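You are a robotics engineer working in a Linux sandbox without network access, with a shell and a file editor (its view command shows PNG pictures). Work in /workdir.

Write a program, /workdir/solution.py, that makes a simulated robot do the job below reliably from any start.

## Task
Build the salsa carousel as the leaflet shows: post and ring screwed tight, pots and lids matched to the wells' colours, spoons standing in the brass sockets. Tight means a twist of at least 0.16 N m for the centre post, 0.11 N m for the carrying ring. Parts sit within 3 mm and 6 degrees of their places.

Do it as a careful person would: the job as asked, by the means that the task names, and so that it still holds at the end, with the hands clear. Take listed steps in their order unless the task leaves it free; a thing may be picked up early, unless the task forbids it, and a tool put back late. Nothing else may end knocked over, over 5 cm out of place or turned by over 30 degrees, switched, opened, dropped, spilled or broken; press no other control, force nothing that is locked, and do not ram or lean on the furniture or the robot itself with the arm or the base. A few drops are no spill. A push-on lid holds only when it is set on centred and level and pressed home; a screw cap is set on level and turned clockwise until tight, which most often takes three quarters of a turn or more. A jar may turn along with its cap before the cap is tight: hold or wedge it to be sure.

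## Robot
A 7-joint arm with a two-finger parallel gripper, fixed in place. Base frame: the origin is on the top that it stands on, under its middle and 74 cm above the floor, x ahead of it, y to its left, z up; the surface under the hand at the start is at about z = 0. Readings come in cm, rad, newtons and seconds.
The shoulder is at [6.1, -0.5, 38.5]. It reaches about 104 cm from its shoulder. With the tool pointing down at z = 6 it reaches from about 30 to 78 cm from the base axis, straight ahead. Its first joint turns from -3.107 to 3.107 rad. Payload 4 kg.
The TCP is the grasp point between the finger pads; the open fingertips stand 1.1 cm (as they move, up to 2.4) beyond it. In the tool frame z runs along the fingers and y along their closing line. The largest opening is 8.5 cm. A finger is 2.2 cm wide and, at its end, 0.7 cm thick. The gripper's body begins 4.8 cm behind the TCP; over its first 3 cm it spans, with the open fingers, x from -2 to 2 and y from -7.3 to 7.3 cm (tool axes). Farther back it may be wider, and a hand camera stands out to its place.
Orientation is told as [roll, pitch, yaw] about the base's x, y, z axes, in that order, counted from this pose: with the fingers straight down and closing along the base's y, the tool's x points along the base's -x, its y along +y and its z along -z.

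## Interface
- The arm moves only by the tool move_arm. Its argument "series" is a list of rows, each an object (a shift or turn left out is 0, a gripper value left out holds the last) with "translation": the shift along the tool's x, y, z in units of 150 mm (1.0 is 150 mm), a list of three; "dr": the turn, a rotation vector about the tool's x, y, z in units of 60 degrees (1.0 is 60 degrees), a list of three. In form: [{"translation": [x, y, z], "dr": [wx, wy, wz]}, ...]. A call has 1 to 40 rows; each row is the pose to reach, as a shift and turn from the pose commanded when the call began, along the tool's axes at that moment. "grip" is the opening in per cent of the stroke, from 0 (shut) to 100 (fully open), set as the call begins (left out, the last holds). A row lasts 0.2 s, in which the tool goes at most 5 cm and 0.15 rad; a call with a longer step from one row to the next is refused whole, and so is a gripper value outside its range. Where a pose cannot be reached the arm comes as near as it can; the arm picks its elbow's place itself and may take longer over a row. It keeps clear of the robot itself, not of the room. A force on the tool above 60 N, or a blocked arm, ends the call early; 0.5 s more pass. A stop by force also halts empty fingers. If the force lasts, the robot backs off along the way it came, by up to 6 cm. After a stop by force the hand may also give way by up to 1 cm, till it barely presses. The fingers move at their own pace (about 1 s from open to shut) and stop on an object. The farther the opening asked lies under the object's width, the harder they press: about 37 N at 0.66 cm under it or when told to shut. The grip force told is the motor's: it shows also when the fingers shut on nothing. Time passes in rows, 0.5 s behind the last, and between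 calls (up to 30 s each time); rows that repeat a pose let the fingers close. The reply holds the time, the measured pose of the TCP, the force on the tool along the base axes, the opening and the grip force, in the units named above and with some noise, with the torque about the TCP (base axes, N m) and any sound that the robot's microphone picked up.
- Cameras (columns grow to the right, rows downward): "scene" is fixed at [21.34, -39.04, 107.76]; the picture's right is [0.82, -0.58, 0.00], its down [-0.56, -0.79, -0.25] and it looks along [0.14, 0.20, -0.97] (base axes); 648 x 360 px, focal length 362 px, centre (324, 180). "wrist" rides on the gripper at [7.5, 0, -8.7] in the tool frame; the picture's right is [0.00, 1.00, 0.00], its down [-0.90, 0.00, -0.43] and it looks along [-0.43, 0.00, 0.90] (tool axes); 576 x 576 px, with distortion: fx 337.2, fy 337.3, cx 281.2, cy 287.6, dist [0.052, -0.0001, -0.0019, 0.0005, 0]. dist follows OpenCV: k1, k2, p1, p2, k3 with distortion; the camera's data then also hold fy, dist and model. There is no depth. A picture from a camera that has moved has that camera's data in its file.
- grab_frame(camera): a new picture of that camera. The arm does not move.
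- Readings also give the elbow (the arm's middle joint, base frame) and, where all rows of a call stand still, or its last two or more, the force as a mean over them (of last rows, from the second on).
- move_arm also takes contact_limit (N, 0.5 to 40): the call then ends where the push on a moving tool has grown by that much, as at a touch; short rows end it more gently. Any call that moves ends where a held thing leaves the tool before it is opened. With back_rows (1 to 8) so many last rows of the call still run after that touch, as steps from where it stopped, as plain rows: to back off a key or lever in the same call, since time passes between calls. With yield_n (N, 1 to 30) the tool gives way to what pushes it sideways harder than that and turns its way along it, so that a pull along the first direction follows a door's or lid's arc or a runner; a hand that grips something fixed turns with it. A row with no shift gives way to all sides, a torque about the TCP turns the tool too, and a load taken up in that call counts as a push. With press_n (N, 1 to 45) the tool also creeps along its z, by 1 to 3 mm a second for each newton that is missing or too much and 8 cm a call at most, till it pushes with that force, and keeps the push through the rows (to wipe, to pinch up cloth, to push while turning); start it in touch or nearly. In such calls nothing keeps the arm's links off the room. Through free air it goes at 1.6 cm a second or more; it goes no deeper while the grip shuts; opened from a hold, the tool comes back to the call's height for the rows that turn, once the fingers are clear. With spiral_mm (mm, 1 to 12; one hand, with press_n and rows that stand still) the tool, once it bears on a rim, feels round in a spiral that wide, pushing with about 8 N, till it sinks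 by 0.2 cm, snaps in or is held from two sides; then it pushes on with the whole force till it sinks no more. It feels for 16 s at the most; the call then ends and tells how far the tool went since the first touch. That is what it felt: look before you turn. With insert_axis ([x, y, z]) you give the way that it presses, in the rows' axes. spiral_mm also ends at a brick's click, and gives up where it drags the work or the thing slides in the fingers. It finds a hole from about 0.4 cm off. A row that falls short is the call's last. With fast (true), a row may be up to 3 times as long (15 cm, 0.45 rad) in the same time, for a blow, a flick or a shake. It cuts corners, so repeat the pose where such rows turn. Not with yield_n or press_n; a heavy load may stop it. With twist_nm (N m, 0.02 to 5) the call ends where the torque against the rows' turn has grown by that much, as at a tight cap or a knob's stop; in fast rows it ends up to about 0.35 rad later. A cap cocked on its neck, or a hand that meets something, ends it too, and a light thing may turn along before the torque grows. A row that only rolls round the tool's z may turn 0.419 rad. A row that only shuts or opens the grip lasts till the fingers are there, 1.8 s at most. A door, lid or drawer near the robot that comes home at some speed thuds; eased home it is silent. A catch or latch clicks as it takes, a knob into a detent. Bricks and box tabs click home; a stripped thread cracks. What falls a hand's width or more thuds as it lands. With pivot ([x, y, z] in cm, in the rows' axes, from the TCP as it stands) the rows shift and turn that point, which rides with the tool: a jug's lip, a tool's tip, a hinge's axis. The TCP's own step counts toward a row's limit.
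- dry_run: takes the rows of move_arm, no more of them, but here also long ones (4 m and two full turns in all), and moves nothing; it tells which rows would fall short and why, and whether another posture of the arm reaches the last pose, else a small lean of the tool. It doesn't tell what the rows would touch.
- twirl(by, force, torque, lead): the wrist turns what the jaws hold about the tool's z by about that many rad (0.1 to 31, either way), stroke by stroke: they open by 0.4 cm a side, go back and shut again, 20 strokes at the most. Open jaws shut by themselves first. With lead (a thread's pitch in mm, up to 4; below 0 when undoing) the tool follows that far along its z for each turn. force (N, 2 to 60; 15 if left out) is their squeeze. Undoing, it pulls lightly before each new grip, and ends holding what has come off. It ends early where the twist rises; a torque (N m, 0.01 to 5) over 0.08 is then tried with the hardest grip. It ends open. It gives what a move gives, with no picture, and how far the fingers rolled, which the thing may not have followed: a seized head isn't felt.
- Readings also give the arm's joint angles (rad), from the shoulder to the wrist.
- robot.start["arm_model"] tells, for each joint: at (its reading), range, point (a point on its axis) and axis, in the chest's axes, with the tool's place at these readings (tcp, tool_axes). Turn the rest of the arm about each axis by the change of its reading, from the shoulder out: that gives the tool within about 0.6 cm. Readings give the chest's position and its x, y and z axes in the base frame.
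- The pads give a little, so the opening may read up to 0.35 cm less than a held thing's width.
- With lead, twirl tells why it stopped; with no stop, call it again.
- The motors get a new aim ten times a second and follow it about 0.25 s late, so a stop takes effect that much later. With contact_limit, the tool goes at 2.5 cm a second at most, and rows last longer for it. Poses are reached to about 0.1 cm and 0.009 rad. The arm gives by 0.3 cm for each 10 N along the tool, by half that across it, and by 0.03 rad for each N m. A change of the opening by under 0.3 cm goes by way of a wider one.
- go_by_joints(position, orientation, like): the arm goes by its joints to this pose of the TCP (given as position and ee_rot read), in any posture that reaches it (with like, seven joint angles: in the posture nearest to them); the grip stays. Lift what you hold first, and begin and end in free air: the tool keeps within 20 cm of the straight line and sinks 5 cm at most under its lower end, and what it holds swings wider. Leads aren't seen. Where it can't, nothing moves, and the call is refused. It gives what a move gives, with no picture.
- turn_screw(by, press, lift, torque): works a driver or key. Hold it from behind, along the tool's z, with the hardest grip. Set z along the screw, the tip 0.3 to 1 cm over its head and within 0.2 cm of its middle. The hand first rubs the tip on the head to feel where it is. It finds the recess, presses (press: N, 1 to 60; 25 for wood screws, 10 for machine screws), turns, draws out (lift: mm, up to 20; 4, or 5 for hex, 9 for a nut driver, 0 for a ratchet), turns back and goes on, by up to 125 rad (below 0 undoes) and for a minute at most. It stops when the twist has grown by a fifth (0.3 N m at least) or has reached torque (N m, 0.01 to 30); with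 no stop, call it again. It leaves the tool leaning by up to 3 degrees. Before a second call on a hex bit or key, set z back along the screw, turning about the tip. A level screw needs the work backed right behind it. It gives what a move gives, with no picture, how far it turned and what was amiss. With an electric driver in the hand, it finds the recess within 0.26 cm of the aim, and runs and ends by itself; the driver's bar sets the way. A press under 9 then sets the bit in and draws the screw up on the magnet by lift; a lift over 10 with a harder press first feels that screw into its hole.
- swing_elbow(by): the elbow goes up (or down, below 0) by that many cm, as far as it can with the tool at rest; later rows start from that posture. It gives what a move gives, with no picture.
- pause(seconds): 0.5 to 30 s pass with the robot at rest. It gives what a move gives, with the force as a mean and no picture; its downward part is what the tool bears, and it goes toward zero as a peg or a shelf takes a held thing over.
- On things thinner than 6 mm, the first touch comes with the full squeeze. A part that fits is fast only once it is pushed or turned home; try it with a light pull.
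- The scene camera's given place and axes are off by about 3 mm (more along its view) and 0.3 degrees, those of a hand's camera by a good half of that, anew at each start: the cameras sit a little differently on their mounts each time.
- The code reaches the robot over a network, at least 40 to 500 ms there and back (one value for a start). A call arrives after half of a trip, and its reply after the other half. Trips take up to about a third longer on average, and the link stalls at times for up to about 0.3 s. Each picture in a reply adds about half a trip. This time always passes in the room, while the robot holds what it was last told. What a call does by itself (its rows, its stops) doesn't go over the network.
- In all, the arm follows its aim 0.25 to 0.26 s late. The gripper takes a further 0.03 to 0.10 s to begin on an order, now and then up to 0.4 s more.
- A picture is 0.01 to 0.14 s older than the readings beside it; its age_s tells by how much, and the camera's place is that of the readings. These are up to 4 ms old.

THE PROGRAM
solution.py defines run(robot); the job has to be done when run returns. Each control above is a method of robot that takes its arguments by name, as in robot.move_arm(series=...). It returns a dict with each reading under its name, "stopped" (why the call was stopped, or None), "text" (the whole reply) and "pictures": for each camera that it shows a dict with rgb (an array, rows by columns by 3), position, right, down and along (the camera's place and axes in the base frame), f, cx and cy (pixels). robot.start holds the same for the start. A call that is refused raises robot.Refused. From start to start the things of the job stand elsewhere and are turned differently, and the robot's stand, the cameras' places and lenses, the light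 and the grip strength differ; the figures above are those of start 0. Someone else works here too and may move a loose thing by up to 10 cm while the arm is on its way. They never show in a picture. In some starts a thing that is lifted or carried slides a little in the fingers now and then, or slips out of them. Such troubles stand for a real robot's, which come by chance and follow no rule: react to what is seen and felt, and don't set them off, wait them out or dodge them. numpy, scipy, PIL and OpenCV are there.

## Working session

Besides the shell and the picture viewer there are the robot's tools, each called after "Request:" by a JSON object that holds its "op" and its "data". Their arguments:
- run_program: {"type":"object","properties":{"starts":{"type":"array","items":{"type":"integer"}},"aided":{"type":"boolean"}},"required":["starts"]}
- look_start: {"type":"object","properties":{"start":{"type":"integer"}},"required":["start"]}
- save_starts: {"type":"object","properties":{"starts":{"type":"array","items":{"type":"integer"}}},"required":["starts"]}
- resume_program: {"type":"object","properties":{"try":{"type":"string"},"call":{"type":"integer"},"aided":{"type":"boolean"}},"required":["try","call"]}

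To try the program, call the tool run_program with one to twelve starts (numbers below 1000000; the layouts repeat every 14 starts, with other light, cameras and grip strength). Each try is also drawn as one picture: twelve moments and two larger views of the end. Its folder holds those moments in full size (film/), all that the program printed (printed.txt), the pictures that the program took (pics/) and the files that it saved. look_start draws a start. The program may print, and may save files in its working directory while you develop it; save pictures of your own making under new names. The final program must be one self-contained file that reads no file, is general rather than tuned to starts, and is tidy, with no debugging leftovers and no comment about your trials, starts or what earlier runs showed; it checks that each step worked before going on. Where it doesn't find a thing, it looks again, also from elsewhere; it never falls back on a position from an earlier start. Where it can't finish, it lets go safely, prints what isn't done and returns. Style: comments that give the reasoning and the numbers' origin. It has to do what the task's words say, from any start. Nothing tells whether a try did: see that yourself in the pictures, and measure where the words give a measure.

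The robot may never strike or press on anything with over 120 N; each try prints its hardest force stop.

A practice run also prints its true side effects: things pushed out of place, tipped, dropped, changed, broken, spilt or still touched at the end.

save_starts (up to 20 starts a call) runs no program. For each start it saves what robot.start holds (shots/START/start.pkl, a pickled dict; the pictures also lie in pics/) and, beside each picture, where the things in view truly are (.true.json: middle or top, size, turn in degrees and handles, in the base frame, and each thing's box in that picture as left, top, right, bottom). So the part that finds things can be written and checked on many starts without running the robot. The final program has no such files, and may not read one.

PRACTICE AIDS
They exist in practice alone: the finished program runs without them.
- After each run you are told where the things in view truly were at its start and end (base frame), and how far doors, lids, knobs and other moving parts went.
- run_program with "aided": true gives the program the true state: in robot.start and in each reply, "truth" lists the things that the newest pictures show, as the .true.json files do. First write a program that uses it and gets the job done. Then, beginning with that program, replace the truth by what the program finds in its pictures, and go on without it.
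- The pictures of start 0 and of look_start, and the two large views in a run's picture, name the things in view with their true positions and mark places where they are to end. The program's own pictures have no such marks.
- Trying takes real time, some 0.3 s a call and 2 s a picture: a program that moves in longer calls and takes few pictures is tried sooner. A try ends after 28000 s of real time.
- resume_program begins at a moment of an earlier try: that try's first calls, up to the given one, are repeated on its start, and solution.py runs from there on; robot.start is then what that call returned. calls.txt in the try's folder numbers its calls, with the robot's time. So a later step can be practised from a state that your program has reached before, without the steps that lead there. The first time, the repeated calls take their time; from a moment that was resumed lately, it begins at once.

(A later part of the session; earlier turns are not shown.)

```bash
cd /workdir && cat src/k_job.py src/z_dev.py dev/exp3.py dev/dv.py dev/t8.py dev/t9.py dev/t10.py
```

```text
# ---------------------------------------------------------------- building the carousel

class Job(World):

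    def steps(self):
        """The leaflet's order. Each step is a part, what it goes on, and its seat there."""
        steps = [(self.bearing, self.foot, upright(0, 0, 1.8)), (self.turntable, self.foot, upright(0, 0, 2.8)),
                 (self.post, self.foot, upright(0, 0, 7.0)), (self.ring, self.foot, upright(0, 0, 15.4))]
        steps += [(pot, self.turntable, upright(*well[:2], 0.8)) for pot, well in zip(self.pots, WELLS)]
        steps += [(lid, pot, upright(0, 0, 4.6)) for lid, pot in zip(self.lids, self.pots)]
        # The leaflet shows the spoons with their hollows outward.
        steps += [(spoon, self.turntable, upright(*socket[:2], 1.4, heading(socket)))
                  for spoon, socket in zip(self.spoons, SOCKETS)]
        return steps

    def seats(self, part, base, seat):
        """The seat at every turn that the part may take in it, in base's axes."""
        if part is not self.turntable:
            return [seat * spin for spin in part.spins()]
        # The turntable may go on at any turn: take those that leave the wells and the sockets in easy reach.
        turns = [seat * upright(0, 0, 0, angle) for angle in np.arange(36) * PI / 18]
        return sorted(turns, key=lambda turn: -self.ease_later(base.pose * turn))[:6]

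    def ease_later(self, table):
        worst = [max(ease(table * Pose(well + 5.5 * UP, hand_axes(heading(well) + PI + turn, -0.2)))
                     for turn in (-0.5, 0, 0.5)) for well in WELLS]
        for spoon, socket in zip(self.spoons, SOCKETS):
            seat = table * upright(*socket[:2], 1.4, heading(socket))
            worst.append(min(max(min(ease(spoon.pose * spin * grip), ease(seat * grip)) for grip in spoon.grips)
                             for spin in (Pose(), upright(0, 0, 0, PI))))
        return min(worst)

    def merit(self, room, tool, width):
        """How good a pose of the hand is: room round the fingers first, then ease for the arm."""
        slack = ease(tool)
        gap = room.gap(tool(hand_skin(round(width, 1)))) if slack > -1 else 0
        return min(gap, 1.5) + 0.1 * min(slack, 4) - 5 * (gap == 0) + 5 * min(slack, 0)

    def opening(self, part):
        return min(part.girth + 1.8, STROKE)

    def plan(self, part, base, seats):
        """Chooses the grip that suits both the taking and the setting down; turns a round part's axes to match."""
        room, options = self.room(part), []
        for grip in part.grips:
            take = max(((self.merit(room, part.pose * spin * grip, self.opening(part))
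                         - 0.02 * abs(wrist_angles(part.pose * spin * grip)[1] - PI), spin) for spin in part.spins()),
                       key=lambda option: option[0])
            give = self.best_seat(room, part, base, seats, grip)[0]
            options.append((min(take[0], give) + 0.3 * (take[0] + give) - (PI - grip.tilt), grip, take[1]))
        score, grip, spin = max(options, key=lambda option: option[0])
        if score < -2:
            raise Trouble('there is no room for the hand')
        part.put(part.pose * spin, part.base)
        return grip

    def best_seat(self, room, part, base, seats, grip):
        def worth(seat):
            tool = base.pose * seat * grip
            # With the camera on the outer side, the seat stays in view below the part.
            outward = (tool.p - self.foot.pose.p)[:2] @ tool.R[:2, 0] / 6 if base is not self.foot else 0
            screwed = part in (self.post, self.ring)
            return (self.merit(room, tool, part.girth + 1.0) + 0.4 * outward
                    - 0.03 * abs(wrist_angles(tool)[1] - (5.3 if screwed else PI)))
        return max(((worth(seat), seat) for seat in seats), key=lambda option: option[0])

    def check_place(self, part, views):
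        """Measures a part that is about to be taken; tells whether it is still about where it was."""
        if part.base is not self.block:
            return self.measure_standing(part, views)
        if not self.measure_standing(self.block, views):
            return False
        tried = []
        for turn in 0, PI:  # the hollow may face either way
            pose = part.pose * upright(0, 0, 0, turn)
            tried.append(fit(views, part.bodies, pose, twists(pose, Pose(pose.p), (0.2, 0.2, 0, 0, 0, 0.25)),
                             self.others(part)))
        pose, support, _ = max(tried, key=lambda result: result[1])
        part.put(pose, self.block)
        return support > 0.45

    def take(self, part, base, seat):
        arm = self.arm
        for _ in range(5):
            grip = self.plan(part, base, self.seats(part, base, seat))
            planned = part.pose
            arm.grip(self.opening(part))
            self.go(planned * grip + 7 * UP)
            views = [self.look()]
            if not self.check_place(part, views):
                self.find_again(part.base or part)
                continue
            if np.linalg.norm(part.pose.p - planned.p) > 0.8 or abs(wrap(part.pose.yaw - planned.yaw)) > 0.4:
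                continue
            arm.line(part.pose * grip + 3.5 * UP)
            # Things get moved while the arm is on its way, so the last word is a picture from between the fingers.
            if not (arm.line(part.pose * grip, contact_limit=4) and self.check_place(part, [self.look()])):
                arm.line(arm.aim + 7 * UP)
                continue
            arm.settle(part.pose * grip)
            arm.grip(0)
            if abs(arm.width - part.girth) < 0.35:
                held = arm.pose.inv() * part.pose
                part.base, part.offset = arm, held + (0, -held(grip.p)[1], 0)  # the fingers centre it
                arm.load, arm.held_width = part, arm.width
                return
            arm.grip(self.opening(part))
            arm.line(arm.aim + 7 * UP)
        raise Trouble('it could not be gripped')

    def lift(self, part):
        """Lifts the part off; one that lies partly under the robot's plate is first drawn out from there."""
        arm = self.arm
        out = (part.pose.p - np.clip(part.pose.p, PLATE.middle - PLATE.half, PLATE.middle + PLATE.half)) * (1, 1, 0)
        short = part.radius + 2.6 - np.linalg.norm(out)
        arm.line(arm.aim + (3.2 if part in self.spoons else 0.8) * UP, step=1.0)
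        if short > 0:
            arm.line(arm.aim + short * unit(out), contact_limit=8)

    def measure_held(self, part, view):
        """Finds how the part sits in the fingers: it can slide along the pads and swing about their closing line."""
        return self.measure(part, [view], (0.5, 0.15, 0.6, 0, 0.12, 0), self.arm.pose, least=0.4)

    def set_in(self, part, base, seats):
        """Carries the held part over its seat, lines it up by sight, and lowers it till it is home."""
        arm = self.arm
        seat = self.best_seat(self.room(), part, base, seats, part.offset.inv())[1]
        for _ in range(4):
            self.go(base.pose * seat * part.offset.inv() + (part.depth + 1.2) * UP)
            view = self.look()
            if part is not self.turntable and not self.measure_carousel([view]):  # the turntable hides the foot
                self.find_again(self.foot)
                continue
            self.measure_held(part, view)
            goal = base.pose * seat * part.offset.inv()
            arm.line(goal + (part.depth + 0.5) * UP)
            arm.settle(goal + (part.depth + 0.5) * UP)
            if self.lower(goal):
                return seat
            arm.line(Pose(arm.aim.p * (1, 1, 0) + (goal.p[2] + part.depth + 1.2) * UP, arm.aim.R), step=1.0)
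        raise Trouble('it does not go into its seat')

    def lower(self, goal):
        arm = self.arm
        for _ in range(4):
            arm.line(arm.aim + (goal.p[2] - 0.4 - arm.aim.p[2]) * UP, step=0.5, contact_limit=5, touching=True)
            if arm.pose.p[2] < goal.p[2] + 0.25:
                return True
            arm.rows([arm.aim] * 2, press_n=8, spiral_mm=3)
            arm.aim = arm.pose
        return False

    def let_go(self, part, base, seat):
        arm = self.arm
        part.base, part.offset = base, seat
        arm.grip(arm.width + 1.0)
        arm.line(arm.aim + 6 * UP)

    def turn_about(self, angle, **options):
        """Turns the hand about the spindle; below 0 is clockwise, which tightens."""
        axis = Pose(self.arm.aim.p if self.coaxial else self.foot.pose.p)
        count = int(abs(angle) / 0.13) + 1
        return self.arm.rows([axis * upright(0, 0, 0, angle * (k + 1) / count) * axis.inv() * self.arm.aim
                              for k in range(count)], touching=True, **options)

    def wind_back(self, part):
        """Lets go, turns the hand back (by half a turn for the flat ring) and grips again on the spindle's axis."""
        arm = self.arm
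        turn = 2.5 - arm.reply['joint angles'][6] if part.alike == ROUND else PI
        arm.grip(max(part.girth, 2 * part.radius) + 1.3)
        yaw = heading(-arm.aim.R[:, 0])
        arm.settle(Pose((*self.foot.pose.p[:2], arm.aim.p[2]), hand_axes(yaw)))
        for _ in range(2):
            count = int(turn / 2 / 0.38) + 1
            arm.rows([Pose(arm.aim.p, rot_z(turn / 2 * (k + 1) / count) @ arm.aim.R) for k in range(count)])
        arm.settle(Pose((*self.foot.pose.p[:2], arm.aim.p[2]), hand_axes(yaw + turn)))
        arm.grip(0)
        self.coaxial = True

    def screw(self, part, torque):
        """Screws the seated part down, in strokes, and tightens it to torque."""
        arm, turned = self.arm, 0.0
        self.coaxial = False
        while turned < 7 * 2 * PI:  # the threads take about four turns
            if arm.reply['joint angles'][6] < -1.6:
                self.wind_back(part)
            before = arm.reply['joint angles'][6]
            free = self.turn_about(-min(before + 2.5, 2.6), press_n=4.5, twist_nm=0.08)
            turned += before - arm.reply['joint angles'][6]
            if not free:
                break
        else:
            raise Trouble('the thread does not take')
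        if arm.reply['joint angles'][6] < -1.7:
            self.wind_back(part)
        best = 0.0
        for _ in range(25):
            self.turn_about(-0.04)
            if arm.reply['wrist_torque'][2] > torque - 0.06:
                best = max(best, arm.torque())
                if best > torque:
                    return
        raise Trouble('it does not come tight')

    def fit_part(self, part, base, seat):
        self.take(part, base, seat)
        self.lift(part)
        seat = self.set_in(part, base, self.seats(part, base, seat))
        if part is self.post or part is self.ring:
            self.screw(part, 0.22 if part is self.post else 0.16)
            seat = upright(0, 0, 6.5 if part is self.post else 15.0, heading(self.arm.aim.R[:, 0]) - base.pose.yaw)
        self.let_go(part, base, seat)
        part.done = self.in_place(part)

    def in_place(self, part):
        view, seat = self.look(), part.offset
        self.measure_carousel([view])
        if part is self.turntable:
            seat = part.offset
        found = self.measure(part, [view], (0.3, 0.3, 0.3, 0.06, 0.06, 0))
        off = seat.inv() * part.offset
        print(part.name, found, np.round(off.p, 2), round(off.tilt, 3))
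        part.offset = seat
        return found

    def build(self):
        self.survey()
        for step in self.steps():
            self.fit_part(*step)


def run(robot):
    job = Job(robot)
    try:
        job.build()
    except Trouble as trouble:
        print('Not done:', trouble)

# ======== development harness (not in the final program)
import pickle, time, traceback
_log=open('log.txt','w'); _views=[]; _S=dict(n=0,truth=None,job=None,tag='')
def _p(*a): print(*a,file=_log,flush=True)
def _r(x,n=2): return str(np.round(np.asarray(x,float),n).tolist()).replace(' ','')
class _Robot:
    def __init__(s,r): s._r=r; s.start=r.start; s.Refused=r.Refused
    def __getattr__(s,name):
        f=getattr(s._r,name)
        def g(**kw):
            o=f(**kw); _S['n']+=1
            if name=='grab_frame':
                _S['truth']=o.get('truth'); a=_S['job'].arm; p=dict(o['pictures']['wrist'])
                p['rgb']=cv2.imencode('.png',p['rgb'])[1]
                _views.append((f"{_S['n']}_{_S['tag']}",p,dict({k:v for k,v in a.reply.items() if k not in('pictures','text','arm_model')},truth=_S['truth'],mount=a.mount.copy())))
                _p('  c',_S['n'],'look'); return o
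            opts={k:(round(v,1) if isinstance(v,float) else v) for k,v in kw.items() if k!='series'}
            std=('stopped in','mean force','clock','position','ee_rot','ft_force','wrist_torque','gripper_width','grasp_force','joint a','elbow','joints allow','chest')
            ex=' | '.join(l for l in o['text'].split('\n') if not l.startswith(std))
            _p('  c',_S['n'],name[:5],len(kw.get('series',())),opts or '',_r(o['position']),_r(o['ee_rot']),'F',_r(o.get('mean force',o['ft_force']),1),'T',o['wrist_torque'][2],'w',o['gripper_width'],'j7',o['joint angles'][6],'t',o['clock'],('STOP '+o['stopped'][11:110]) if o['stopped'] else '',ex[:200])
            return o
        return g
print=lambda *a,_o=print,**k:(_p('PRINT',*a),None if k else _o(*a) if str(a[0]).startswith(('calls','Not','Done','All')) else None) if 'file' not in k else _o(*a,**k)
_KEY={'foot':'carousel foot','leaflet':'salsa carousel leaflet'}
def _err(part):
    if not _S['truth'] or not part.pose: return ''
    key=_KEY.get(part.name) or ('salsa pot' if part.name.endswith('pot') else 'pot lid' if part.name.endswith('lid') else 'salsa spoon' if part.name[-1].isdigit() else part.name)
    mid=part.pose((0,0,5.4 if key=='salsa spoon' else part.skin[:,2].max()/2))
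    T=[t for t in _S['truth'] if t['name']==key]
    if not T: return 'unseen'
    t=min(T,key=lambda t:np.linalg.norm(t['centre']-mid)); e=mid-t['centre']
    y='' if part.alike==ROUND else ' yaw %.1f'%np.degrees(wrap((part.pose.yaw-np.radians(t['yaw'])-{'turntable':PI/2,'salsa spoon':-PI/2}.get(key,0))*part.alike)/part.alike)
    return f"err {_r(e)}{y} tilt {np.degrees(part.pose.tilt):.1f}/{t['tilt']}"+(' BIG' if np.abs(e[:2]).max()>0.25 else '')
_fit=fit
def fit(*a,**k):
    r=_fit(*a,**k); _S['fit']=f'sup {r[1]:.2f} n {r[2]:.0f}'; return r
def _wrap(cls,name,after=False):
    f=getattr(cls,name,None)
    if not f: return
    def g(self,*a,**k):
        part=a[0] if a and isinstance(a[0],Part) else None
        if not after:
            _p(name.upper(),part.name if part else ''); _S['tag']=name+'_'+(part.name.replace(' ','') if part else '')
        try: r=f(self,*a,**k)
        except Trouble as e: _p('!!',name,repr(e)); raise
        if after: _p(' ',name,part.name if part else '',r if isinstance(r,(bool,np.bool_)) else '',_S.get('fit',''),_r(part.pose.p) if part and part.pose else '',_err(part) if part else '',
                     'hand '+_r(part.offset.p)+_r(part.offset.R[:,2],3) if part and part.base is self.arm else '', _r(self.arm.mount,4) if name=='calibrate' else '')
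        return r
    setattr(cls,name,g)
for _n in ('survey','take','lift','set_in','screw','let_go','find_again','verify','stand_up','put_down','recover'): _wrap(Job,_n)
for _n in ('measure','find','calibrate','in_place'): _wrap(Job,_n,True)
_init=Job.__init__
def _i(self,robot): _S['job']=self; _init(self,robot)
Job.__init__=_i
_run=run
def run(robot):
    t=time.time()
    try: globals().get('_experiment',_run)(_Robot(robot))
    except Exception: traceback.print_exc(); _p(traceback.format_exc())
    finally:
        pickle.dump(_views,open('views.pkl','wb')); print('calls',_S['n'],'pics',len(_views),'real %.0f cpu %.0f'%(time.time()-t,time.process_time()))

def _experiment(robot):
    job=Job(robot); job.survey(); arm=job.arm
    S=job.steps(); rs=np.random.RandomState(int(robot.start['position'][0]*100)%10000)
    for st in S[:2]:
        job.take(*st); job.lift(st[0]); seat=job.set_in(st[0],st[1],job.seats(*st)); job.let_go(st[0],st[1],seat)
    v=job.look(); job.measure(job.turntable,[v],(0.3,0.3,0,0,0,0.3))
    order=[S[k] for k in (2,3,10,7,4,11,8,5)]
    onto=set(rs.choice(8,3,replace=False)); spots=[(42,-0.15),(55,0.0),(42,-0.55),(56,-0.35),(44,0.18),(56,-0.7)]; rs.shuffle(spots); spots=list(spots)
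    for k,st in enumerate(order):
        part=st[0]
        try:
            job.take(*st); job.lift(part)
            if k in onto: p=job.foot.pose.p+6.5*level(rs.uniform(0,7))+rs.uniform(8.5,10)*UP
            else: r,a=spots.pop(); p=BASE_AXIS+r*level(a)+rs.uniform(4,8)*UP
            pitch=(rs.uniform(0.9,1.1) if k in(4,3) else rs.uniform(0,0.5)) if k not in onto else rs.uniform(0,0.15)
            R=hand_axes(bearing(p)+PI+rs.uniform(-0.8,0.8),-pitch*-1)
            goal=Pose(p+part.offset.p[2]*UP,R); job.go(goal); arm.grip(STROKE); arm.line(arm.aim+6*UP); part.put(None)
            _S['tag']='drop_'+part.name.replace(' ','')
            c=p*(1,1,0)+np.r_[rs.uniform(-3,3,2),0]; _p('DROP',part.name,_r(p),_r(c))
            arm.line(arm.aim+max(24-arm.aim.p[2],0)*UP)
            for h,tw in ((24,1.0),(24,2.4),(24,3.9),(24,5.3)): job.look_at(c,h,tw)
        except Trouble as e: _p('TROUBLE',e)
    pickle.dump({p.name:(p.pose.p,p.pose.R) for p in job.parts if p.pose},open('poses.pkl','wb'))
import sys,pickle,glob,os
def load_src(*names):
    code=''.join(open(f).read() for f in sorted(glob.glob('/workdir/src/[a-y]_*.py')) if not names or os.path.basename(f)[0] in names)
    g={}; exec(compile(code,'src','exec'),g); return g
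globals().update(load_src())
from geo import tile
def tool_of(o): return Pose(o['position'],Rotation.from_euler('xyz',o['ee_rot']).as_matrix()@TOOL_DOWN)
def load(run,mount=None,only=None):
    mount=np.zeros(6) if mount is None else mount; V={}
    for n,p,o in pickle.load(open(f'/workdir/runs/{run}/views.pkl','rb')):
        if only and not only(n): continue
        if p['rgb'].ndim<3: p['rgb']=cv2.imdecode(p['rgb'],1)
        if p['rgb'].shape[0]!=576: continue
        if 'position' not in o:
            cam=Pose(p['position'],np.array([p['right'],p['down'],p['along']]).T); t=cam*Pose((7.5,0,-8.7),np.array([[0,1,0],[-0.9026,0,-0.4305],[-0.4305,0,0.9026]]).T).inv()
            o=dict(o,position=t.p,ee_rot=Rotation.from_matrix(t.R@TOOL_DOWN).as_euler('xyz'),gripper_width=8.5)
        v=View(p,tool_of(o),o['gripper_width'],o.get('mount',mount)); v.truth=o.get('truth'); v.o=o; v.name=n; V[n]=v
    return V
def draw(v,pts=(),s=1,box=None,mask=False):
    im=np.uint8(v.soft[:,:,::-1].clip(0,255)).copy()
    if mask: im[v.free<0.5]=im[v.free<0.5]//2+np.uint8([90,0,0])
    x0,y0,x1,y1=box or (0,0,576,576)
    im=cv2.resize(im[y0:y1,x0:x1],None,fx=s,fy=s,interpolation=cv2.INTER_CUBIC)
    for uv,c in pts:
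        for u in uv: cv2.circle(im,(int((u[0]-x0+0.5)*s*16-8),int((u[1]-y0+0.5)*s*16-8)),14,c,-1,cv2.LINE_AA,4)
    im=np.ascontiguousarray(im[::-1,::-1]); cv2.putText(im,getattr(v,'name',''),(4,14),0,0.5,(0,255,255),1); return im
from dv import *
import time,re
from models0 import NAME,truepose
class R: start=pickle.load(open('/workdir/shots/0/start.pkl','rb'))
def grid(c,span,step):
    t=np.arange(-span,span+.01,step); g=np.stack(np.meshgrid(t,t,[0.]),-1).reshape(-1,3); return g[np.linalg.norm(g,axis=1)<span]+c
ims=[]
for r in sys.argv[1:]:
    run=f'016_start{r}'; W=World(R); V=load(run); log=open(f'/workdir/runs/{run}/log.txt').read()
    T=table_tint(list(V.values())[:4])
    for v in V.values(): v.paints=paint_map(v,T)
    P=pickle.load(open(f'/workdir/runs/{run}/poses.pkl','rb'))
    sv=[v for n,v in V.items() if 'survey' in n]
    for p in W.on_table:
        m=re.search(r'find %s True.*?\[([-\d.]+),([-\d.]+)'%p.name,log); xy=np.array([float(m[1]),float(m[2])])
        if p is W.leaflet: p.put(Pose(*P['leaflet'])); continue
        t=min((t for v in sv for t in v.truth if t['name'] in NAME and t['name']!='salsa spoon'),key=lambda t:np.linalg.norm(t['centre'][:2]-xy)); p.put(truepose(t)[1])
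    for s,h in zip(W.spoons,HOLES): s.put(W.block.pose*upright(*h[:2],0.6,PI/2),W.block)
    W.bearing.put(W.foot.pose*upright(0,0,1.8))
    names=[n for n in V if 'drop' in n]; drops=re.findall(r'DROP (.*?) \[.*?\] \[([-\d.]+),([-\d.]+)',log)
    for k,(name,x,y) in enumerate(drops[:int(os.environ.get("N",99))]):
        views=[V[n] for n in names[4*k:4*k+4]]; part=[p for p in W.parts if p.name==name][0]; part.put(None); c=np.array([float(x),float(y),0])
        if len(views)<3: continue
        tt=[t for v in V.values() for t in v.truth if t['name']=='turntable' and int(v.name.split('_')[0])<=int(views[-1].name.split('_')[0])][-1]; W.turntable.put(truepose(tt)[1])
        t0=time.time(); room=W.room(); known=W.others(part); places=grid(c,13,0.35)
        picks=rummage(views,part,known,lambda axes:room.resting(part,places,axes),part.attitudes()); t1=time.time()
        res=[]
        for i,p in enumerate(picks):
            a=0.5/part.size
            f=fit(views,part.bodies,p,(0.4,0.4,0.5,a,a,0 if part.alike==ROUND else 0.3),p*Pose(part.middle),known); res.append((f.support*min(paint_share(views,part,f.pose(part.middle)[None],f.pose.R)[0],0.7)/0.7,f,i))
        res.sort(key=lambda o:-o[0])
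        key={'pot':'salsa pot','lid':'pot lid'}.get(name[-3:],'salsa spoon' if 'spoon' in name else name)
        tr=[t for v in views for t in v.truth if t['name']==key]
        if not res: print(r,name,'none'); continue
        s,f,i=res[0]; mid=f.pose(part.middle if 'spoon' not in name else (0,0,5.4)); t=min(tr,key=lambda t:np.linalg.norm(t['centre']-mid)) if tr else dict(centre=0,tilt=-1)
        sec=[round(o[0],2) for o in res if np.linalg.norm(o[1].pose(part.middle)-mid)>1.5][:1]
        print(r,name,'score %.2f sup %.2f n %d rank %d'%(s,f.support,f.count,i),'2nd',sec,'at',mid.round(1),'err',(mid-t['centre']).round(2),'tilt %.0f/%d'%(np.degrees(f.pose.tilt),t['tilt']),'%.0f+%.0fs'%(t1-t0,time.time()-t1),flush=True)
        if s>0.5: part.put(f.pose)
        v=views[1]; tr=Trace(v,part.bodies,f.pose,known,1); u=np.int32(v.project(mid)).clip(90,486); ims.append(draw(v,[(tr.uv,(255,0,255))],2,(u[0]-90,u[1]-90,u[0]+90,u[1]+90)))
cv2.imwrite(f'z{sys.argv[1]}.png',tile(ims,5))
from dv import *
m=pickle.load(open('/workdir/shots/0/start.pkl','rb'))['arm_model']
def fk(q):
    T=Pose()
    for a,p,ax,x in zip(m['at'],m['point'],m['axis'],q):
        R=rot(np.array(ax)*(x-a)); T=T*Pose(np.array(p)-R@p,R)
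    return T*Pose(m['tcp'],np.array(m['tool_axes']).T)+(0,0,38.5)
def wrist_joints(pose):
    reach = pose((0, 0, -30.95)) - SHOULDER
    span = np.linalg.norm(reach)
    dip = np.arccos(reach[2] / span) + np.arccos(np.clip((span ** 2 + 31.44 ** 2 - 42.08 ** 2) / (2 * span * 31.44), -1, 1))
    forearm = rot_z(heading(reach)) @ rot([0, dip, 0])
    return Rotation.from_matrix(forearm.T @ pose.R).as_euler('ZYZ')
rs=np.random.RandomState(0)
for k in range(8):
    q=np.array([rs.uniform(-1,1),rs.uniform(.2,1),0,rs.uniform(1,2.2),rs.uniform(-2,2),rs.uniform(.2,1.5),rs.uniform(-3,3)])
    P=fk(q); print(q[4:].round(2),wrist_joints(P).round(2),round(wrist_angles(P)[1]-PI,2),round(PI-P.tilt,2))
from dv import *
import re
mk={'bearing':make_bearing,'turntable':make_turntable,'post':make_post,'ring':make_ring,'pot':lambda:make_pot('red'),'lid':lambda:make_lid('red'),'spoon':lambda:make_spoon(1)}
KEY={'bearing':'bearing ring','turntable':'turntable','post':'centre post','ring':'carrying ring','pot':'salsa pot','lid':'pot lid','spoon':'salsa spoon'}
def worth(f): return f.count/max(f.support,1e-3)*(f.support-0.6)
for r in sys.argv[1:]:
  V=load('015_start'+r,only=lambda n:'set_in' in n)
  for n,v in V.items():
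    k=[k for k in mk if k in n][0]; part=mk[k]()
    t=min((t for t in v.truth if t['name']==KEY[k]),key=lambda t:np.linalg.norm(t['centre']-v.tool.p))
    mid=np.array([0,0,5.4]) if k=='spoon' else part.middle
    P=upright(*(t['centre']-mid),np.radians(t['yaw'])+{'turntable':PI/2,'spoon':-PI/2}.get(k,0))
    off=v.tool.inv()*P; h=v.from_hand(); pad=Pose((0,0,1.2)); out=[]
    for slide in ((0,0,0),(0,0.25,0),(0.2,0,0),(0,0,0.06),(0,0.5,0.05)):
        prior=(pad*Pose((slide[0],0,slide[1]),rot([0,slide[2],0]))*pad.inv()).inv()*off
        near=fit([h],part.bodies,prior,(0.08,0.08,0.08,0,0.012,0),pad)
        far=fit([h],part.bodies,prior,(0.5,0.12,0.7,0,0.12,0),pad)
        e=lambda f:(f.pose.p-off.p)[[0,2]]
        out.append('%.2f/%.2f'%(near.support,far.support)+(' n%d e%s%s'%(near.count,e(near).round(2),e(far).round(2)) if not any(slide) else ' %.2f'%np.abs(e(far)).max()))
    print(r,k[:5].ljust(5),t['tilt'],' | '.join(out),flush=True)
```

```bash
cd /workdir && ls runs runs/* | head -150; cat start0/pics/000_wrist.json; ls shots/0 shots/0/pics
```

```text
runs:
002_start0
003_start0
004_start0
005_start0
006_start0
007_start0
008_start0
009_start0
010_start0
011_start0
012_start0
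013_start0
013_start1
013_start10
013_start13
013_start17
013_start2
013_start21
013_start4
013_start5
013_start6
013_start8
013_start9
014_start1
015_start1
015_start2
015_start3
015_start4
016_start5
016_start6
016_start7
016_start8
016_start9

runs/002_start0:
calls.txt
film.png
printed.txt
solution.py
v_leaf0.png
v_leaf1.png
v_leaf2.png
v_leaf3.png
v_leaf4.png
v_leaf5.png
v_leaf6.png
views.pkl

runs/003_start0:
calls.txt
film.png
printed.txt
solution.py
v_bear_t.png
v_cring_s.png
v_cring_t.png
v_foot_s.png
v_foot_t.png
v_lid_s.png
v_post_s.png
v_pot_s.png
v_pot_t.png
v_spoon_e.png
v_spoon_s.png
v_spoon_t.png
v_tt_s.png
v_tt_t.png
views.pkl

runs/004_start0:
calls.txt
film.png
printed.txt
solution.py
views.pkl

runs/005_start0:
calls.txt
film.png
printed.txt
solution.py

runs/006_start0:
calls.txt
film.png
printed.txt
solution.py
v_b_done.png
v_b_down.png
v_b_held.png
v_b_open.png
v_b_over.png
v_b_pre.png
v_b_shut.png
v_p_down.png
v_p_held.png
v_p_open.png
v_p_over.png
v_p_pre.png
v_t_done.png
v_t_down.png
v_t_held.png
v_t_held0.png
v_t_open.png
v_t_over.png
v_t_pre.png
views.pkl

runs/007_start0:
calls.txt
film.png
printed.txt
solution.py
v_p_tight.png
v_p_tight2.png
views.pkl

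runs/008_start0:
calls.txt
film.png
printed.txt
solution.py
v_c_down.png
v_c_held.png
v_c_open.png
v_c_over.png
v_c_pre.png
v_c_shut.png
v_c_tight.png
v_p_done.png
v_p_tight2.png
views.pkl

runs/009_start0:
calls.txt
film.png
printed.txt
solution.py
views.pkl

runs/010_start0:
calls.txt
film.png
printed.txt
solution.py
views.pkl

runs/011_start0:
calls.txt
{"position": [45.01, -14.0, 36.84], "right": [0.0014, 1.0, -0.0008], "down": [0.9021, -0.0009, 0.4317], "along": [0.4317, -0.0013, -0.9021], "f": 337.2, "cx": 281.2, "cy": 287.6, "fy": 337.3, "dist": [0.052, -0.0001, -0.0019, 0.0005, 0], "model": "radial", "age_s": 0.046}shots/0:
pics
start.pkl

shots/0/pics:
000_scene.json
000_scene.png
000_scene.true.json
000_wrist.json
000_wrist.png
000_wrist.true.json
```

```bash
cd /workdir && cut -c1-230 runs/015_start3/log.txt | sed -n '1,175p'
```

```text
SURVEY 
  c 1 move_ 3  [26.25,48.17,35.86] [0.0,0.0,0.0] F [-0.2,0.5,-0.8] T 0.01 w 8.52 j7 1.922 t 1.4  
  c 2 move_ 1 {'grip': 100.0} [26.25,48.19,35.82] [0.0,0.0,0.0] F [0.0,0.3,0.1] T 0.01 w 8.52 j7 1.922 t 2.4  
  c 3 move_ 18  [9.74,41.82,34.11] [0.0,0.35,-1.66] F [0.3,-0.4,0.3] T 0.0 w 8.52 j7 0.003 t 7.0  
  c 4 look
  c 5 move_ 5  [25.7,36.93,33.83] [-0.0,0.35,-2.06] F [-0.1,-0.5,-0.4] T -0.01 w 8.52 j7 0.061 t 9.5  
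  c 6 look
  c 7 move_ 5  [38.66,26.38,34.16] [0.0,0.35,-2.46] F [-0.3,0.3,0.4] T 0.0 w 8.52 j7 0.082 t 11.9  
  c 8 look
  c 9 move_ 5  [46.49,11.86,33.87] [0.0,0.35,-2.85] F [0.2,0.4,-0.2] T 0.0 w 8.52 j7 0.127 t 14.3  
  c 10 look
  find leaflet True  [32.3,45.9,0.0] unseen  
  find foot True sup 0.92 n 378 [28.95,24.28,0.0] err [-0.05,0.08,0.0] tilt 0.0/0  
  c 11 move_ 21  [28.94,21.68,26.22] [-0.0,-0.0,1.61] F [0.5,0.0,-0.4] T 0.0 w 8.52 j7 -2.044 t 42.5  
  c 12 move_ 1  [29.0,21.77,25.94] [-0.0,-0.0,1.61] F [0.2,-0.3,-0.2] T 0.03 w 8.52 j7 -2.033 t 43.5  
  c 13 look
  c 14 move_ 11  [28.79,22.71,21.12] [0.0,0.0,2.82] F [-0.3,1.2,-0.4] T -0.02 w 8.52 j7 -0.915 t 47.1  
  c 15 move_ 11  [28.48,23.68,15.16] [0.0,0.0,-2.27] F [0.0,0.2,-0.1] T 0.02 w 8.52 j7 -0.023 t 50.0  
  c 16 move_ 1  [28.38,23.64,14.76] [0.0,0.0,-2.27] F [0.9,-0.1,0.3] T 0.01 w 8.52 j7 -0.026 t 50.9  
  c 17 look
  c 18 move_ 1  [28.39,23.68,15.1] [0.0,0.0,-2.27] F [-0.6,0.5,-0.1] T -0.02 w 8.52 j7 -0.026 t 52.7  
  c 19 move_ 20  [27.66,24.39,21.88] [0.0,0.0,-0.07] F [-0.5,0.8,0.8] T -0.03 w 8.52 j7 1.712 t 57.5  
  c 20 look
  calibrate   sup 0.92 n 378    [-0.09,-0.0633,-0.0673,-0.0013,0.0039,0.0008]
  c 21 move_ 6  [27.51,24.38,34.01] [0.0,0.0,-0.07] F [0.9,0.3,-0.1] T 0.0 w 8.52 j7 1.984 t 60.4  
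  find turntable True sup 0.89 n 1382 [4.19,31.49,0.0] err [-0.01,-0.01,0.03] yaw -0.1 tilt 0.0/0  
  find spoon block True sup 0.27 n 247 [53.1,38.53,0.0] err [0.0,0.03,0.0] yaw 0.4 tilt 0.0/0  
  find yellow pot True sup 0.85 n 995 [42.35,18.42,0.0] err [0.05,0.02,0.03] tilt 0.0/0  
  find red pot True sup 0.81 n 612 [54.18,16.22,0.0] err [-0.02,-0.08,0.03] tilt 0.0/0  
  find green pot True sup 0.81 n 386 [64.45,13.53,0.0] err [-0.05,-0.07,0.03] tilt 0.0/0  
  find yellow lid True sup 0.38 n 137 [54.52,29.53,0.0] err [0.02,0.03,0.01] tilt 0.0/0  
  find red lid True sup 0.33 n 77 [63.98,23.36,0.0] err [0.08,-0.04,0.01] tilt 0.0/0  
  find green lid True sup 0.79 n 308 [46.18,29.52,0.0] err [0.08,0.02,0.01] tilt 0.0/0  
  find bearing ring True sup 0.33 n 112 [19.23,38.45,0.0] err [0.03,0.05,0.0] tilt 0.0/0  
  find carrying ring True sup 0.31 n 131 [39.41,39.1,0.0] err [0.01,-0.0,-0.04] yaw -0.1 tilt 0.0/0  
  find centre post True sup 0.10 n 18 [30.17,39.38,0.0] err [0.07,-0.02,-0.03] tilt 0.0/0  
  calibrate   sup 0.10 n 18    [-0.0627,-0.0336,-0.071,-0.0001,0.003,0.0007]
TAKE bearing ring
  c 22 move_ 1 {'grip': 76.5} [27.52,24.4,33.97] [0.0,0.0,-0.07] F [0.2,0.1,-0.1] T -0.02 w 6.53 j7 1.983 t 91.8  
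  c 23 move_ 14  [19.27,38.57,14.94] [-0.0,-0.0,-1.57] F [0.8,0.4,-0.3] T -0.02 w 6.53 j7 0.023 t 95.4  
  c 24 move_ 3  [19.3,38.42,9.43] [-0.0,-0.0,-1.57] F [0.3,-0.1,0.3] T 0.02 w 6.53 j7 -0.019 t 96.9  
  c 25 look
  measure bearing ring True sup 0.86 n 78 [19.22,38.41,0.0] err [0.02,0.01,0.0] tilt 0.0/0  
  c 26 move_ 2  [19.39,38.48,5.87] [-0.0,-0.0,-1.57] F [0.1,0.6,0.6] T -0.02 w 6.53 j7 -0.042 t 98.5  
  c 27 move_ 2 {'contact_limit': 4} [19.2,38.37,2.43] [-0.0,0.0,-1.57] F [0.5,0.2,-0.2] T 0.02 w 6.53 j7 -0.066 t 100.7  
  c 28 look
  measure bearing ring True sup 0.79 n 72 [19.22,38.36,0.0] err [0.02,-0.04,0.0] tilt 0.0/0  
  c 29 move_ 1  [19.2,38.38,2.36] [-0.0,0.0,-1.57] F [0.6,-0.5,-0.2] T 0.02 w 6.53 j7 -0.066 t 102.1  
  c 30 move_ 1 {'grip': 0.0} [19.19,38.38,2.37] [0.0,0.0,-1.57] F [-0.0,0.1,0.3] T 0.04 w 4.71 j7 -0.07 t 104.0  
LIFT bearing ring
  c 31 move_ 1  [19.22,38.4,3.1] [0.0,0.0,-1.57] F [0.1,-0.2,-1.1] T 0.0 w 4.71 j7 -0.066 t 105.0  
SET_IN bearing ring
  c 32 move_ 1  [19.1,38.42,3.89] [0.0,0.0,-1.57] F [0.3,0.5,-1.6] T 0.01 w 4.71 j7 -0.065 t 106.2  
  c 33 move_ 8  [28.93,24.23,11.6] [0.0,-0.0,-2.35] F [0.5,-0.1,-1.3] T 0.01 w 4.71 j7 -0.208 t 108.5  
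  c 34 move_ 1  [28.93,24.28,11.34] [0.0,0.0,-2.35] F [0.2,0.3,-0.6] T 0.05 w 4.71 j7 -0.206 t 109.5  
  c 35 look
  measure foot True sup 0.98 n 146 [29.0,24.2,0.0] err [-0.0,-0.0,0.0] tilt 0.0/0  
  measure bearing ring True sup 0.92 n 60 [28.97,24.3,9.03] err [-0.03,-0.01,0.03] tilt 0.6/0 hand [0.04,-0.01,2.33][-0.006,0.004,-1.0] 
  c 36 move_ 1  [29.0,24.21,10.66] [0.01,-0.0,-2.35] F [-0.2,-0.4,-1.2] T -0.02 w 4.71 j7 -0.211 t 111.1  
  c 37 move_ 18 {'contact_limit': 5} [29.01,24.17,4.19] [0.0,-0.0,-2.35] F [0.1,0.4,1.3] T -0.02 w 4.65 j7 -0.222 t 115.5 STOP row 18: the force on the tool changed by as much as was asked; the commanded pose now lies on the r 
LET_GO bearing ring
  c 38 move_ 1 {'grip': 66.5} [29.0,24.16,4.18] [0.0,-0.0,-2.35] F [0.0,-0.3,0.0] T -0.03 w 5.67 j7 -0.222 t 116.7  
  c 39 move_ 3  [29.02,24.19,10.34] [0.0,-0.0,-2.35] F [-0.1,1.2,0.4] T -0.01 w 5.67 j7 -0.208 t 118.0  
  c 40 look
  measure foot True sup 0.93 n 210 [28.96,24.21,0.0] err [-0.04,0.01,0.0] tilt 0.0/0  
  measure bearing ring True sup 0.92 n 65 [28.96,24.15,1.86] err [-0.04,0.06,0.06] tilt 0.4/0  
PRINT bearing ring True [0.04 0.04 0.06] 0.008
  in_place bearing ring True sup 0.92 n 65 [28.96,24.21,1.8] err [-0.04,0.11,0.0] tilt 0.0/0  
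TAKE turntable
  c 41 move_ 1 {'grip': 62.4} [29.01,24.18,10.29] [0.0,-0.0,-2.35] F [0.2,-0.2,-0.2] T 0.01 w 5.3 j7 -0.208 t 120.3  
  c 42 move_ 2  [29.07,24.16,15.18] [0.0,-0.0,-2.35] F [-0.1,-0.1,0.1] T 0.01 w 5.3 j7 -0.182 t 121.6  
  c 43 move_ 9  [4.24,31.58,14.86] [0.0,0.0,-1.68] F [-0.6,0.2,-0.2] T -0.04 w 5.3 j7 -0.449 t 124.2  
  c 44 move_ 2  [4.16,31.54,11.14] [0.0,-0.0,-1.68] F [-0.3,0.8,0.5] T 0.03 w 5.3 j7 -0.483 t 125.3  
  c 45 look
  measure turntable True sup 0.95 n 763 [4.16,31.47,0.0] err [-0.04,-0.03,0.03] yaw -0.1 tilt 0.0/0  
  c 46 move_ 2  [4.15,31.6,7.73] [0.0,0.0,-1.67] F [0.0,0.8,-0.7] T -0.02 w 5.3 j7 -0.496 t 127.4  
  c 47 move_ 2 {'contact_limit': 4} [4.15,31.52,4.17] [0.0,0.0,-1.67] F [0.3,0.1,0.4] T -0.03 w 5.3 j7 -0.501 t 129.5  
  c 48 look
  measure turntable True sup 0.78 n 497 [4.17,31.45,0.0] err [-0.03,-0.05,0.03] yaw -0.1 tilt 0.0/0  
  c 49 move_ 1 {'grip': 0.0} [4.13,31.54,4.2] [0.0,0.0,-1.67] F [0.1,0.1,0.1] T 0.04 w 3.61 j7 -0.499 t 131.8  
LIFT turntable
  c 50 move_ 1  [4.15,31.49,4.89] [0.0,0.0,-1.67] F [-0.2,0.8,-3.8] T -0.01 w 3.61 j7 -0.499 t 132.8  
  c 51 move_ 2 {'contact_limit': 8} [4.13,34.48,4.86] [0.0,0.0,-1.67] F [-1.0,-0.2,-2.8] T 0.02 w 3.61 j7 -0.487 t 134.8  
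SET_IN turntable
  c 52 move_ 3  [4.2,34.48,10.87] [0.0,0.0,-1.67] F [0.7,0.5,-3.3] T 0.02 w 3.61 j7 -0.456 t 136.8  
  c 53 move_ 9  [29.09,24.05,13.66] [-0.0,-0.0,-2.09] F [0.5,0.3,-3.8] T 0.01 w 3.61 j7 -0.014 t 139.4  
  c 54 move_ 1  [29.1,24.23,13.3] [0.0,0.0,-2.09] F [-0.4,1.1,-4.0] T 0.0 w 3.61 j7 -0.023 t 140.3  
  c 55 look
  measure turntable True sup 0.85 n 473 [29.04,24.18,9.15] err [-0.06,-0.02,0.08] yaw -0.2 tilt 0.1/0 hand [-0.06,-0.0,4.17][0.0,-0.0,-1.0] 
  c 56 move_ 1  [29.02,24.31,12.54] [0.0,0.0,-2.09] F [-0.8,-0.1,-3.3] T -0.03 w 3.61 j7 -0.03 t 142.0  
  c 57 move_ 1  [29.01,24.31,12.44] [0.0,-0.0,-2.09] F [-0.9,-0.6,-3.3] T -0.01 w 3.61 j7 -0.031 t 143.0  
  c 58 move_ 15 {'contact_limit': 5} [28.99,24.32,6.99] [0.0,-0.0,-2.09] F [1.2,-0.5,-3.2] T 0.0 w 3.61 j7 -0.061 t 146.8 STOP row 15: the force on the tool changed by as much as was asked; the commanded pose now lies on the r 
LET_GO turntable
  c 59 move_ 1 {'grip': 54.2} [28.95,24.42,7.0] [0.0,0.0,-2.09] F [0.0,0.0,-0.2] T 0.01 w 4.64 j7 -0.063 t 148.0  
  c 60 move_ 3  [29.15,24.53,13.06] [0.0,0.0,-2.09] F [0.1,0.8,1.1] T 0.0 w 4.64 j7 -0.028 t 149.3  
  c 61 look
  measure turntable True sup 0.96 n 730 [28.94,24.28,2.8] err [0.04,-0.02,0.03] yaw -0.0 tilt 0.0/0  
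  measure turntable True sup 0.96 n 732 [28.95,24.28,2.83] err [0.05,-0.02,0.06] yaw -0.0 tilt 0.1/0  
PRINT turntable True [ 0.01 -0.    0.03] 0.001
  in_place turntable True sup 0.96 n 732 [28.94,24.28,2.8] err [0.04,-0.02,0.03] yaw -0.0 tilt 0.0/0  
TAKE centre post
  c 62 move_ 1 {'grip': 54.1} [29.15,24.54,13.01] [0.0,0.0,-2.09] F [-0.2,0.1,0.1] T -0.01 w 4.64 j7 -0.028 t 151.7  
  c 63 move_ 1  [29.1,24.44,15.09] [0.0,0.0,-2.09] F [0.6,0.4,-0.5] T -0.03 w 4.64 j7 -0.01 t 152.8  
  c 64 move_ 5  [30.19,39.23,15.02] [0.0,-0.0,-2.09] F [0.7,-0.4,-0.1] T -0.02 w 4.64 j7 -0.148 t 154.7  
  c 65 move_ 1  [30.13,39.33,14.2] [0.0,-0.0,-2.09] F [-0.4,-1.4,-0.1] T -0.01 w 4.64 j7 -0.152 t 155.7  
  c 66 look
  measure centre post True sup 0.73 n 80 [30.16,39.38,0.0] err [0.06,-0.02,-0.03] tilt 0.0/0  
  c 67 move_ 2  [30.24,39.28,10.71] [-0.01,-0.0,-2.09] F [-0.9,0.2,0.3] T -0.01 w 4.64 j7 -0.155 t 157.4  
  c 68 move_ 2 {'contact_limit': 4} [30.16,39.39,7.02] [-0.01,-0.0,-2.09] F [-0.6,-0.5,-0.1] T 0.0 w 4.64 j7 -0.169 t 159.5  
  c 69 look
  measure centre post True sup 0.87 n 119 [30.15,39.38,0.0] err [0.05,-0.02,-0.03] tilt 0.0/0  
  c 70 move_ 1  [30.13,39.39,7.13] [0.0,0.0,-2.09] F [-0.6,0.9,-0.3] T -0.01 w 4.64 j7 -0.178 t 161.0  
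  c 71 move_ 1  [30.12,39.4,7.24] [0.0,0.0,-2.09] F [0.8,0.2,0.2] T -0.03 w 4.64 j7 -0.178 t 161.9  
  c 72 move_ 1 {'grip': 0.0} [30.12,39.39,7.25] [0.0,0.0,-2.09] F [0.0,-0.3,0.2] T 0.0 w 2.71 j7 -0.178 t 163.3  
LIFT centre post
  c 73 move_ 2  [30.08,39.37,8.0] [0.0,0.0,-2.09] F [0.4,1.4,0.6] T 0.02 w 2.71 j7 -0.176 t 164.5  
SET_IN centre post
  c 74 move_ 1  [30.07,39.43,8.83] [0.0,0.0,-2.09] F [-0.3,0.3,-0.3] T 0.01 w 2.71 j7 -0.175 t 165.7  
  c 75 move_ 15  [28.82,24.2,16.57] [0.01,0.0,-0.53] F [0.2,-1.0,0.0] T 0.03 w 2.71 j7 1.124 t 169.5  
  c 76 move_ 1  [28.87,24.28,16.26] [0.0,0.0,-0.52] F [0.4,0.6,-0.7] T 0.02 w 2.71 j7 1.124 t 170.4  
  c 77 look
  measure turntable True sup 0.98 n 644 [28.97,24.26,2.8] err [0.07,-0.04,0.03] yaw 0.0 tilt 0.0/0  
  measure centre post True sup 0.87 n 78 [28.91,24.3,9.05] err [0.0,-0.01,0.02] tilt 0.2/0 hand [-0.01,-0.02,7.23][0.003,0.002,-1.0] 
  c 78 move_ 1  [28.9,24.28,15.54] [0.0,0.0,-0.52] F [0.1,-0.4,-0.2] T 0.02 w 2.71 j7 1.107 t 172.2  
  c 79 move_ 1  [28.9,24.31,15.45] [0.0,0.0,-0.52] F [0.5,0.3,0.4] T -0.03 w 2.71 j7 1.103 t 173.3  
  c 80 move_ 1  [29.01,24.27,15.56] [0.0,0.0,-0.52] F [-0.8,-0.9,-0.7] T 0.04 w 2.71 j7 1.108 t 174.2  
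  c 81 move_ 5 {'contact_limit': 5} [28.97,24.19,14.26] [0.0,0.0,-0.52] F [0.5,-0.2,0.3] T 0.01 w 2.71 j7 1.077 t 176.1 STOP row 5: the force on the tool changed by as much as was asked; the commanded pose now lies on the ro 
SCREW centre post
  c 82 move_ 21 {'press_n': 4.5, 'twist_nm': 0.1} [29.0,24.19,14.21] [0.0,0.0,-3.12] F [-1.3,-0.3,5.2] T 0.02 w 2.71 j7 -0.656 t 181.1  
  c 83 move_ 15 {'press_n': 4.5, 'twist_nm': 0.1} [28.99,24.16,14.17] [0.0,0.0,1.31] F [-1.8,-2.5,4.6] T 0.04 w 2.71 j7 -1.908 t 184.8  
  c 84 move_ 1 {'grip': 50.6} [29.0,24.15,14.16] [0.0,0.0,1.31] F [-0.1,0.2,0.3] T 0.01 w 4.27 j7 -1.908 t 186.6  
  c 85 move_ 1  [28.96,24.17,14.06] [0.0,0.0,1.31] F [0.0,0.3,-0.5] T 0.01 w 4.27 j7 -1.904 t 187.6  
  c 86 move_ 1  [29.01,24.26,14.07] [0.0,0.0,1.32] F [-0.4,-0.1,-0.2] T 0.0 w 4.27 j7 -1.901 t 188.5  
  c 87 move_ 6  [29.1,24.21,14.13] [0.0,-0.0,-2.76] F [1.1,-0.3,0.1] T -0.01 w 4.27 j7 -0.476 t 190.9  
  c 88 move_ 6  [29.05,24.2,14.15] [-0.0,-0.0,-0.55] F [0.0,-0.2,-0.5] T 0.0 w 4.27 j7 0.923 t 193.2  
  c 89 move_ 1  [29.03,24.26,14.0] [-0.0,0.0,-0.56] F [0.5,-0.3,0.0] T -0.02 w 4.27 j7 0.916 t 194.2  
  c 90 move_ 1  [28.98,24.25,14.11] [-0.0,-0.0,-0.56] F [0.1,0.9,-1.0] T -0.03 w 4.27 j7 0.911 t 195.1  
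  c 91 move_ 1 {'grip': 0.0} [28.99,24.2,14.13] [-0.0,-0.0,-0.56] F [-0.5,-0.8,0.3] T -0.04 w 2.81 j7 0.913 t 196.5  
  c 92 move_ 21 {'press_n': 4.5, 'twist_nm': 0.1} [29.01,24.21,14.08] [-0.0,-0.0,3.13] F [-0.6,-2.9,2.5] T 0.02 w 2.81 j7 -0.838 t 201.4  
  c 93 move_ 13 {'press_n': 4.5, 'twist_nm': 0.1} [28.99,24.19,14.04] [-0.0,-0.0,1.46] F [-2.2,-3.5,5.9] T 0.05 w 2.81 j7 -1.913 t 204.8  
  c 94 move_ 1 {'grip': 50.6} [28.99,24.19,14.04] [-0.0,-0.0,1.46] F [-0.2,-0.2,0.0] T -0.01 w 4.3 j7 -1.913 t 206.5  
  c 95 move_ 1  [28.9,24.23,13.91] [-0.0,-0.0,1.46] F [0.5,0.3,0.2] T 0.01 w 4.3 j7 -1.911 t 207.5  
  c 96 move_ 1  [28.97,24.2,13.91] [-0.0,-0.0,1.46] F [-0.1,0.0,0.3] T 0.0 w 4.3 j7 -1.909 t 208.5  
  c 97 move_ 6  [29.05,24.26,13.95] [0.0,-0.0,-2.61] F [0.0,-0.9,0.0] T 0.02 w 4.3 j7 -0.466 t 210.7  
  c 98 move_ 6  [29.03,24.27,14.01] [0.0,-0.0,-0.41] F [-0.4,-0.4,0.1] T 0.01 w 4.38 j7 0.874 t 213.0  
  c 99 move_ 1  [28.91,24.29,13.98] [0.0,-0.0,-0.41] F [0.8,-0.5,-0.2] T -0.01 w 4.35 j7 0.867 t 214.0  
  c 100 move_ 1  [29.02,24.25,13.97] [0.0,-0.0,-0.41] F [0.0,0.3,-0.7] T -0.03 w 4.35 j7 0.871 t 214.9  
  c 101 move_ 1 {'grip': 0.0} [28.97,24.19,13.97] [0.0,0.0,-0.41] F [-0.5,-1.2,0.4] T 0.0 w 2.76 j7 0.873 t 216.3  
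  c 102 move_ 21 {'press_n': 4.5, 'twist_nm': 0.1} [29.02,24.19,13.91] [0.0,-0.0,-3.01] F [0.4,-3.6,5.0] T 0.0 w 2.76 j7 -1.012 t 221.3  
  c 103 move_ 12 {'press_n': 4.5, 'twist_nm': 0.1} [29.01,24.17,13.88] [0.0,0.0,1.79] F [-1.2,-4.3,5.1] T 0.05 w 2.76 j7 -1.925 t 224.5  
  c 104 move_ 1 {'grip': 50.6} [29.01,24.18,13.87] [0.0,-0.0,1.79] F [-0.1,-0.3,0.3] T 0.0 w 4.32 j7 -1.923 t 226.1  
  c 105 move_ 1  [29.01,24.3,13.67] [0.0,0.0,1.79] F [0.0,0.2,-0.6] T 0.0 w 4.32 j7 -1.923 t 227.0  
  c 106 move_ 1  [29.01,24.3,13.69] [0.0,-0.0,1.79] F [-0.4,0.0,-0.2] T 0.02 w 4.32 j7 -1.923 t 228.0  
  c 107 move_ 6  [28.94,24.33,13.77] [0.0,-0.0,-2.28] F [0.3,0.2,-0.7] T -0.01 w 4.32 j7 -0.515 t 230.4  
  c 108 move_ 6  [28.94,24.31,13.74] [0.0,0.0,-0.07] F [-0.2,-0.2,-0.6] T 0.02 w 4.32 j7 1.025 t 232.8  
  c 109 move_ 1  [29.03,24.25,13.74] [0.0,0.0,-0.08] F [-0.3,1.4,-0.1] T -0.05 w 4.32 j7 1.023 t 233.8  
  c 110 move_ 1  [29.01,24.24,13.82] [0.0,-0.0,-0.08] F [0.3,0.7,-0.1] T 0.01 w 4.32 j7 1.012 t 234.8  
  c 111 move_ 1 {'grip': 0.0} [28.91,24.21,13.85] [-0.0,-0.0,-0.08] F [-0.2,-0.6,0.4] T -0.01 w 2.78 j7 1.009 t 236.2  
  c 112 move_ 21 {'press_n': 4.5, 'twist_nm': 0.1} [29.06,24.25,13.78] [0.0,-0.0,-2.68] F [2.0,-2.6,6.2] T 0.02 w 2.78 j7 -1.192 t 241.1  
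  c 113 move_ 11 {'press_n': 4.5, 'twist_nm': 0.1} [29.02,24.15,13.77] [-0.0,-0.0,2.3] F [0.7,-3.7,4.0] T 0.0 w 2.78 j7 -2.075 t 244.1  
  c 114 move_ 1 {'grip': 50.6} [29.02,24.14,13.77] [-0.0,-0.0,2.3] F [-0.2,-0.0,0.3] T 0.01 w 4.33 j7 -2.075 t 245.7  
  c 115 move_ 1  [29.01,24.18,13.63] [-0.0,-0.0,2.3] F [0.2,0.1,-0.6] T 0.02 w 4.33 j7 -2.077 t 246.6  
  c 116 move_ 1  [28.9,24.2,13.61] [-0.0,-0.0,2.3] F [-0.8,-0.1,-0.1] T -0.05 w 4.33 j7 -2.08 t 247.6  
  c 117 move_ 7  [28.88,24.25,13.57] [0.0,-0.0,-1.69] F [-0.4,-0.1,0.3] T 0.01 w 4.33 j7 -0.527 t 250.1  
  c 118 move_ 7  [29.03,24.27,13.63] [0.0,-0.0,0.6] F [0.3,0.5,-0.6] T 0.01 w 4.33 j7 1.62 t 253.2  
  c 119 move_ 1  [28.91,24.29,13.63] [0.0,0.0,0.59] F [-0.4,0.1,-0.2] T -0.01 w 4.33 j7 1.611 t 254.1  
  c 120 move_ 1  [29.03,24.35,13.62] [-0.0,0.0,0.59] F [0.4,-0.3,0.7] T -0.05 w 4.33 j7 1.62 t 255.0  
  c 121 move_ 1 {'grip': 0.0} [29.05,24.27,13.62] [-0.0,0.0,0.59] F [1.3,-0.9,0.2] T 0.0 w 2.69 j7 1.62 t 256.3  
  c 122 move_ 21 {'press_n': 4.5, 'twist_nm': 0.1} [28.96,24.11,13.56] [-0.0,-0.0,-2.0] F [-0.5,-4.3,3.9] T -0.02 w 2.69 j7 -0.752 t 261.3  
  c 123 move_ 14 {'press_n': 4.5, 'twist_nm': 0.1} [28.91,24.28,13.52] [0.0,0.0,2.53] F [-1.5,-1.8,3.2] T 0.0 w 2.69 j7 -2.098 t 264.9  
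  c 124 move_ 1 {'grip': 50.6} [28.91,24.27,13.52] [0.0,0.0,2.53] F [-0.1,-0.2,0.2] T -0.03 w 4.35 j7 -2.096 t 266.6  
  c 125 move_ 7  [29.06,24.27,13.45] [-0.0,0.0,-1.45] F [-0.4,-0.3,-0.2] T 0.01 w 4.35 j7 -0.393 t 269.2  
  c 126 move_ 7  [29.05,24.34,13.55] [0.0,0.0,0.85] F [0.2,0.4,0.8] T -0.01 w 4.35 j7 1.826 t 272.2  
  c 127 move_ 1  [29.02,24.34,13.42] [-0.0,0.0,0.84] F [0.4,-0.6,-1.1] T 0.03 w 4.35 j7 1.819 t 273.2  
  c 128 move_ 1  [29.02,24.33,13.53] [-0.0,0.0,0.84] F [0.2,1.1,0.3] T 0.0 w 4.35 j7 1.82 t 274.2  
```

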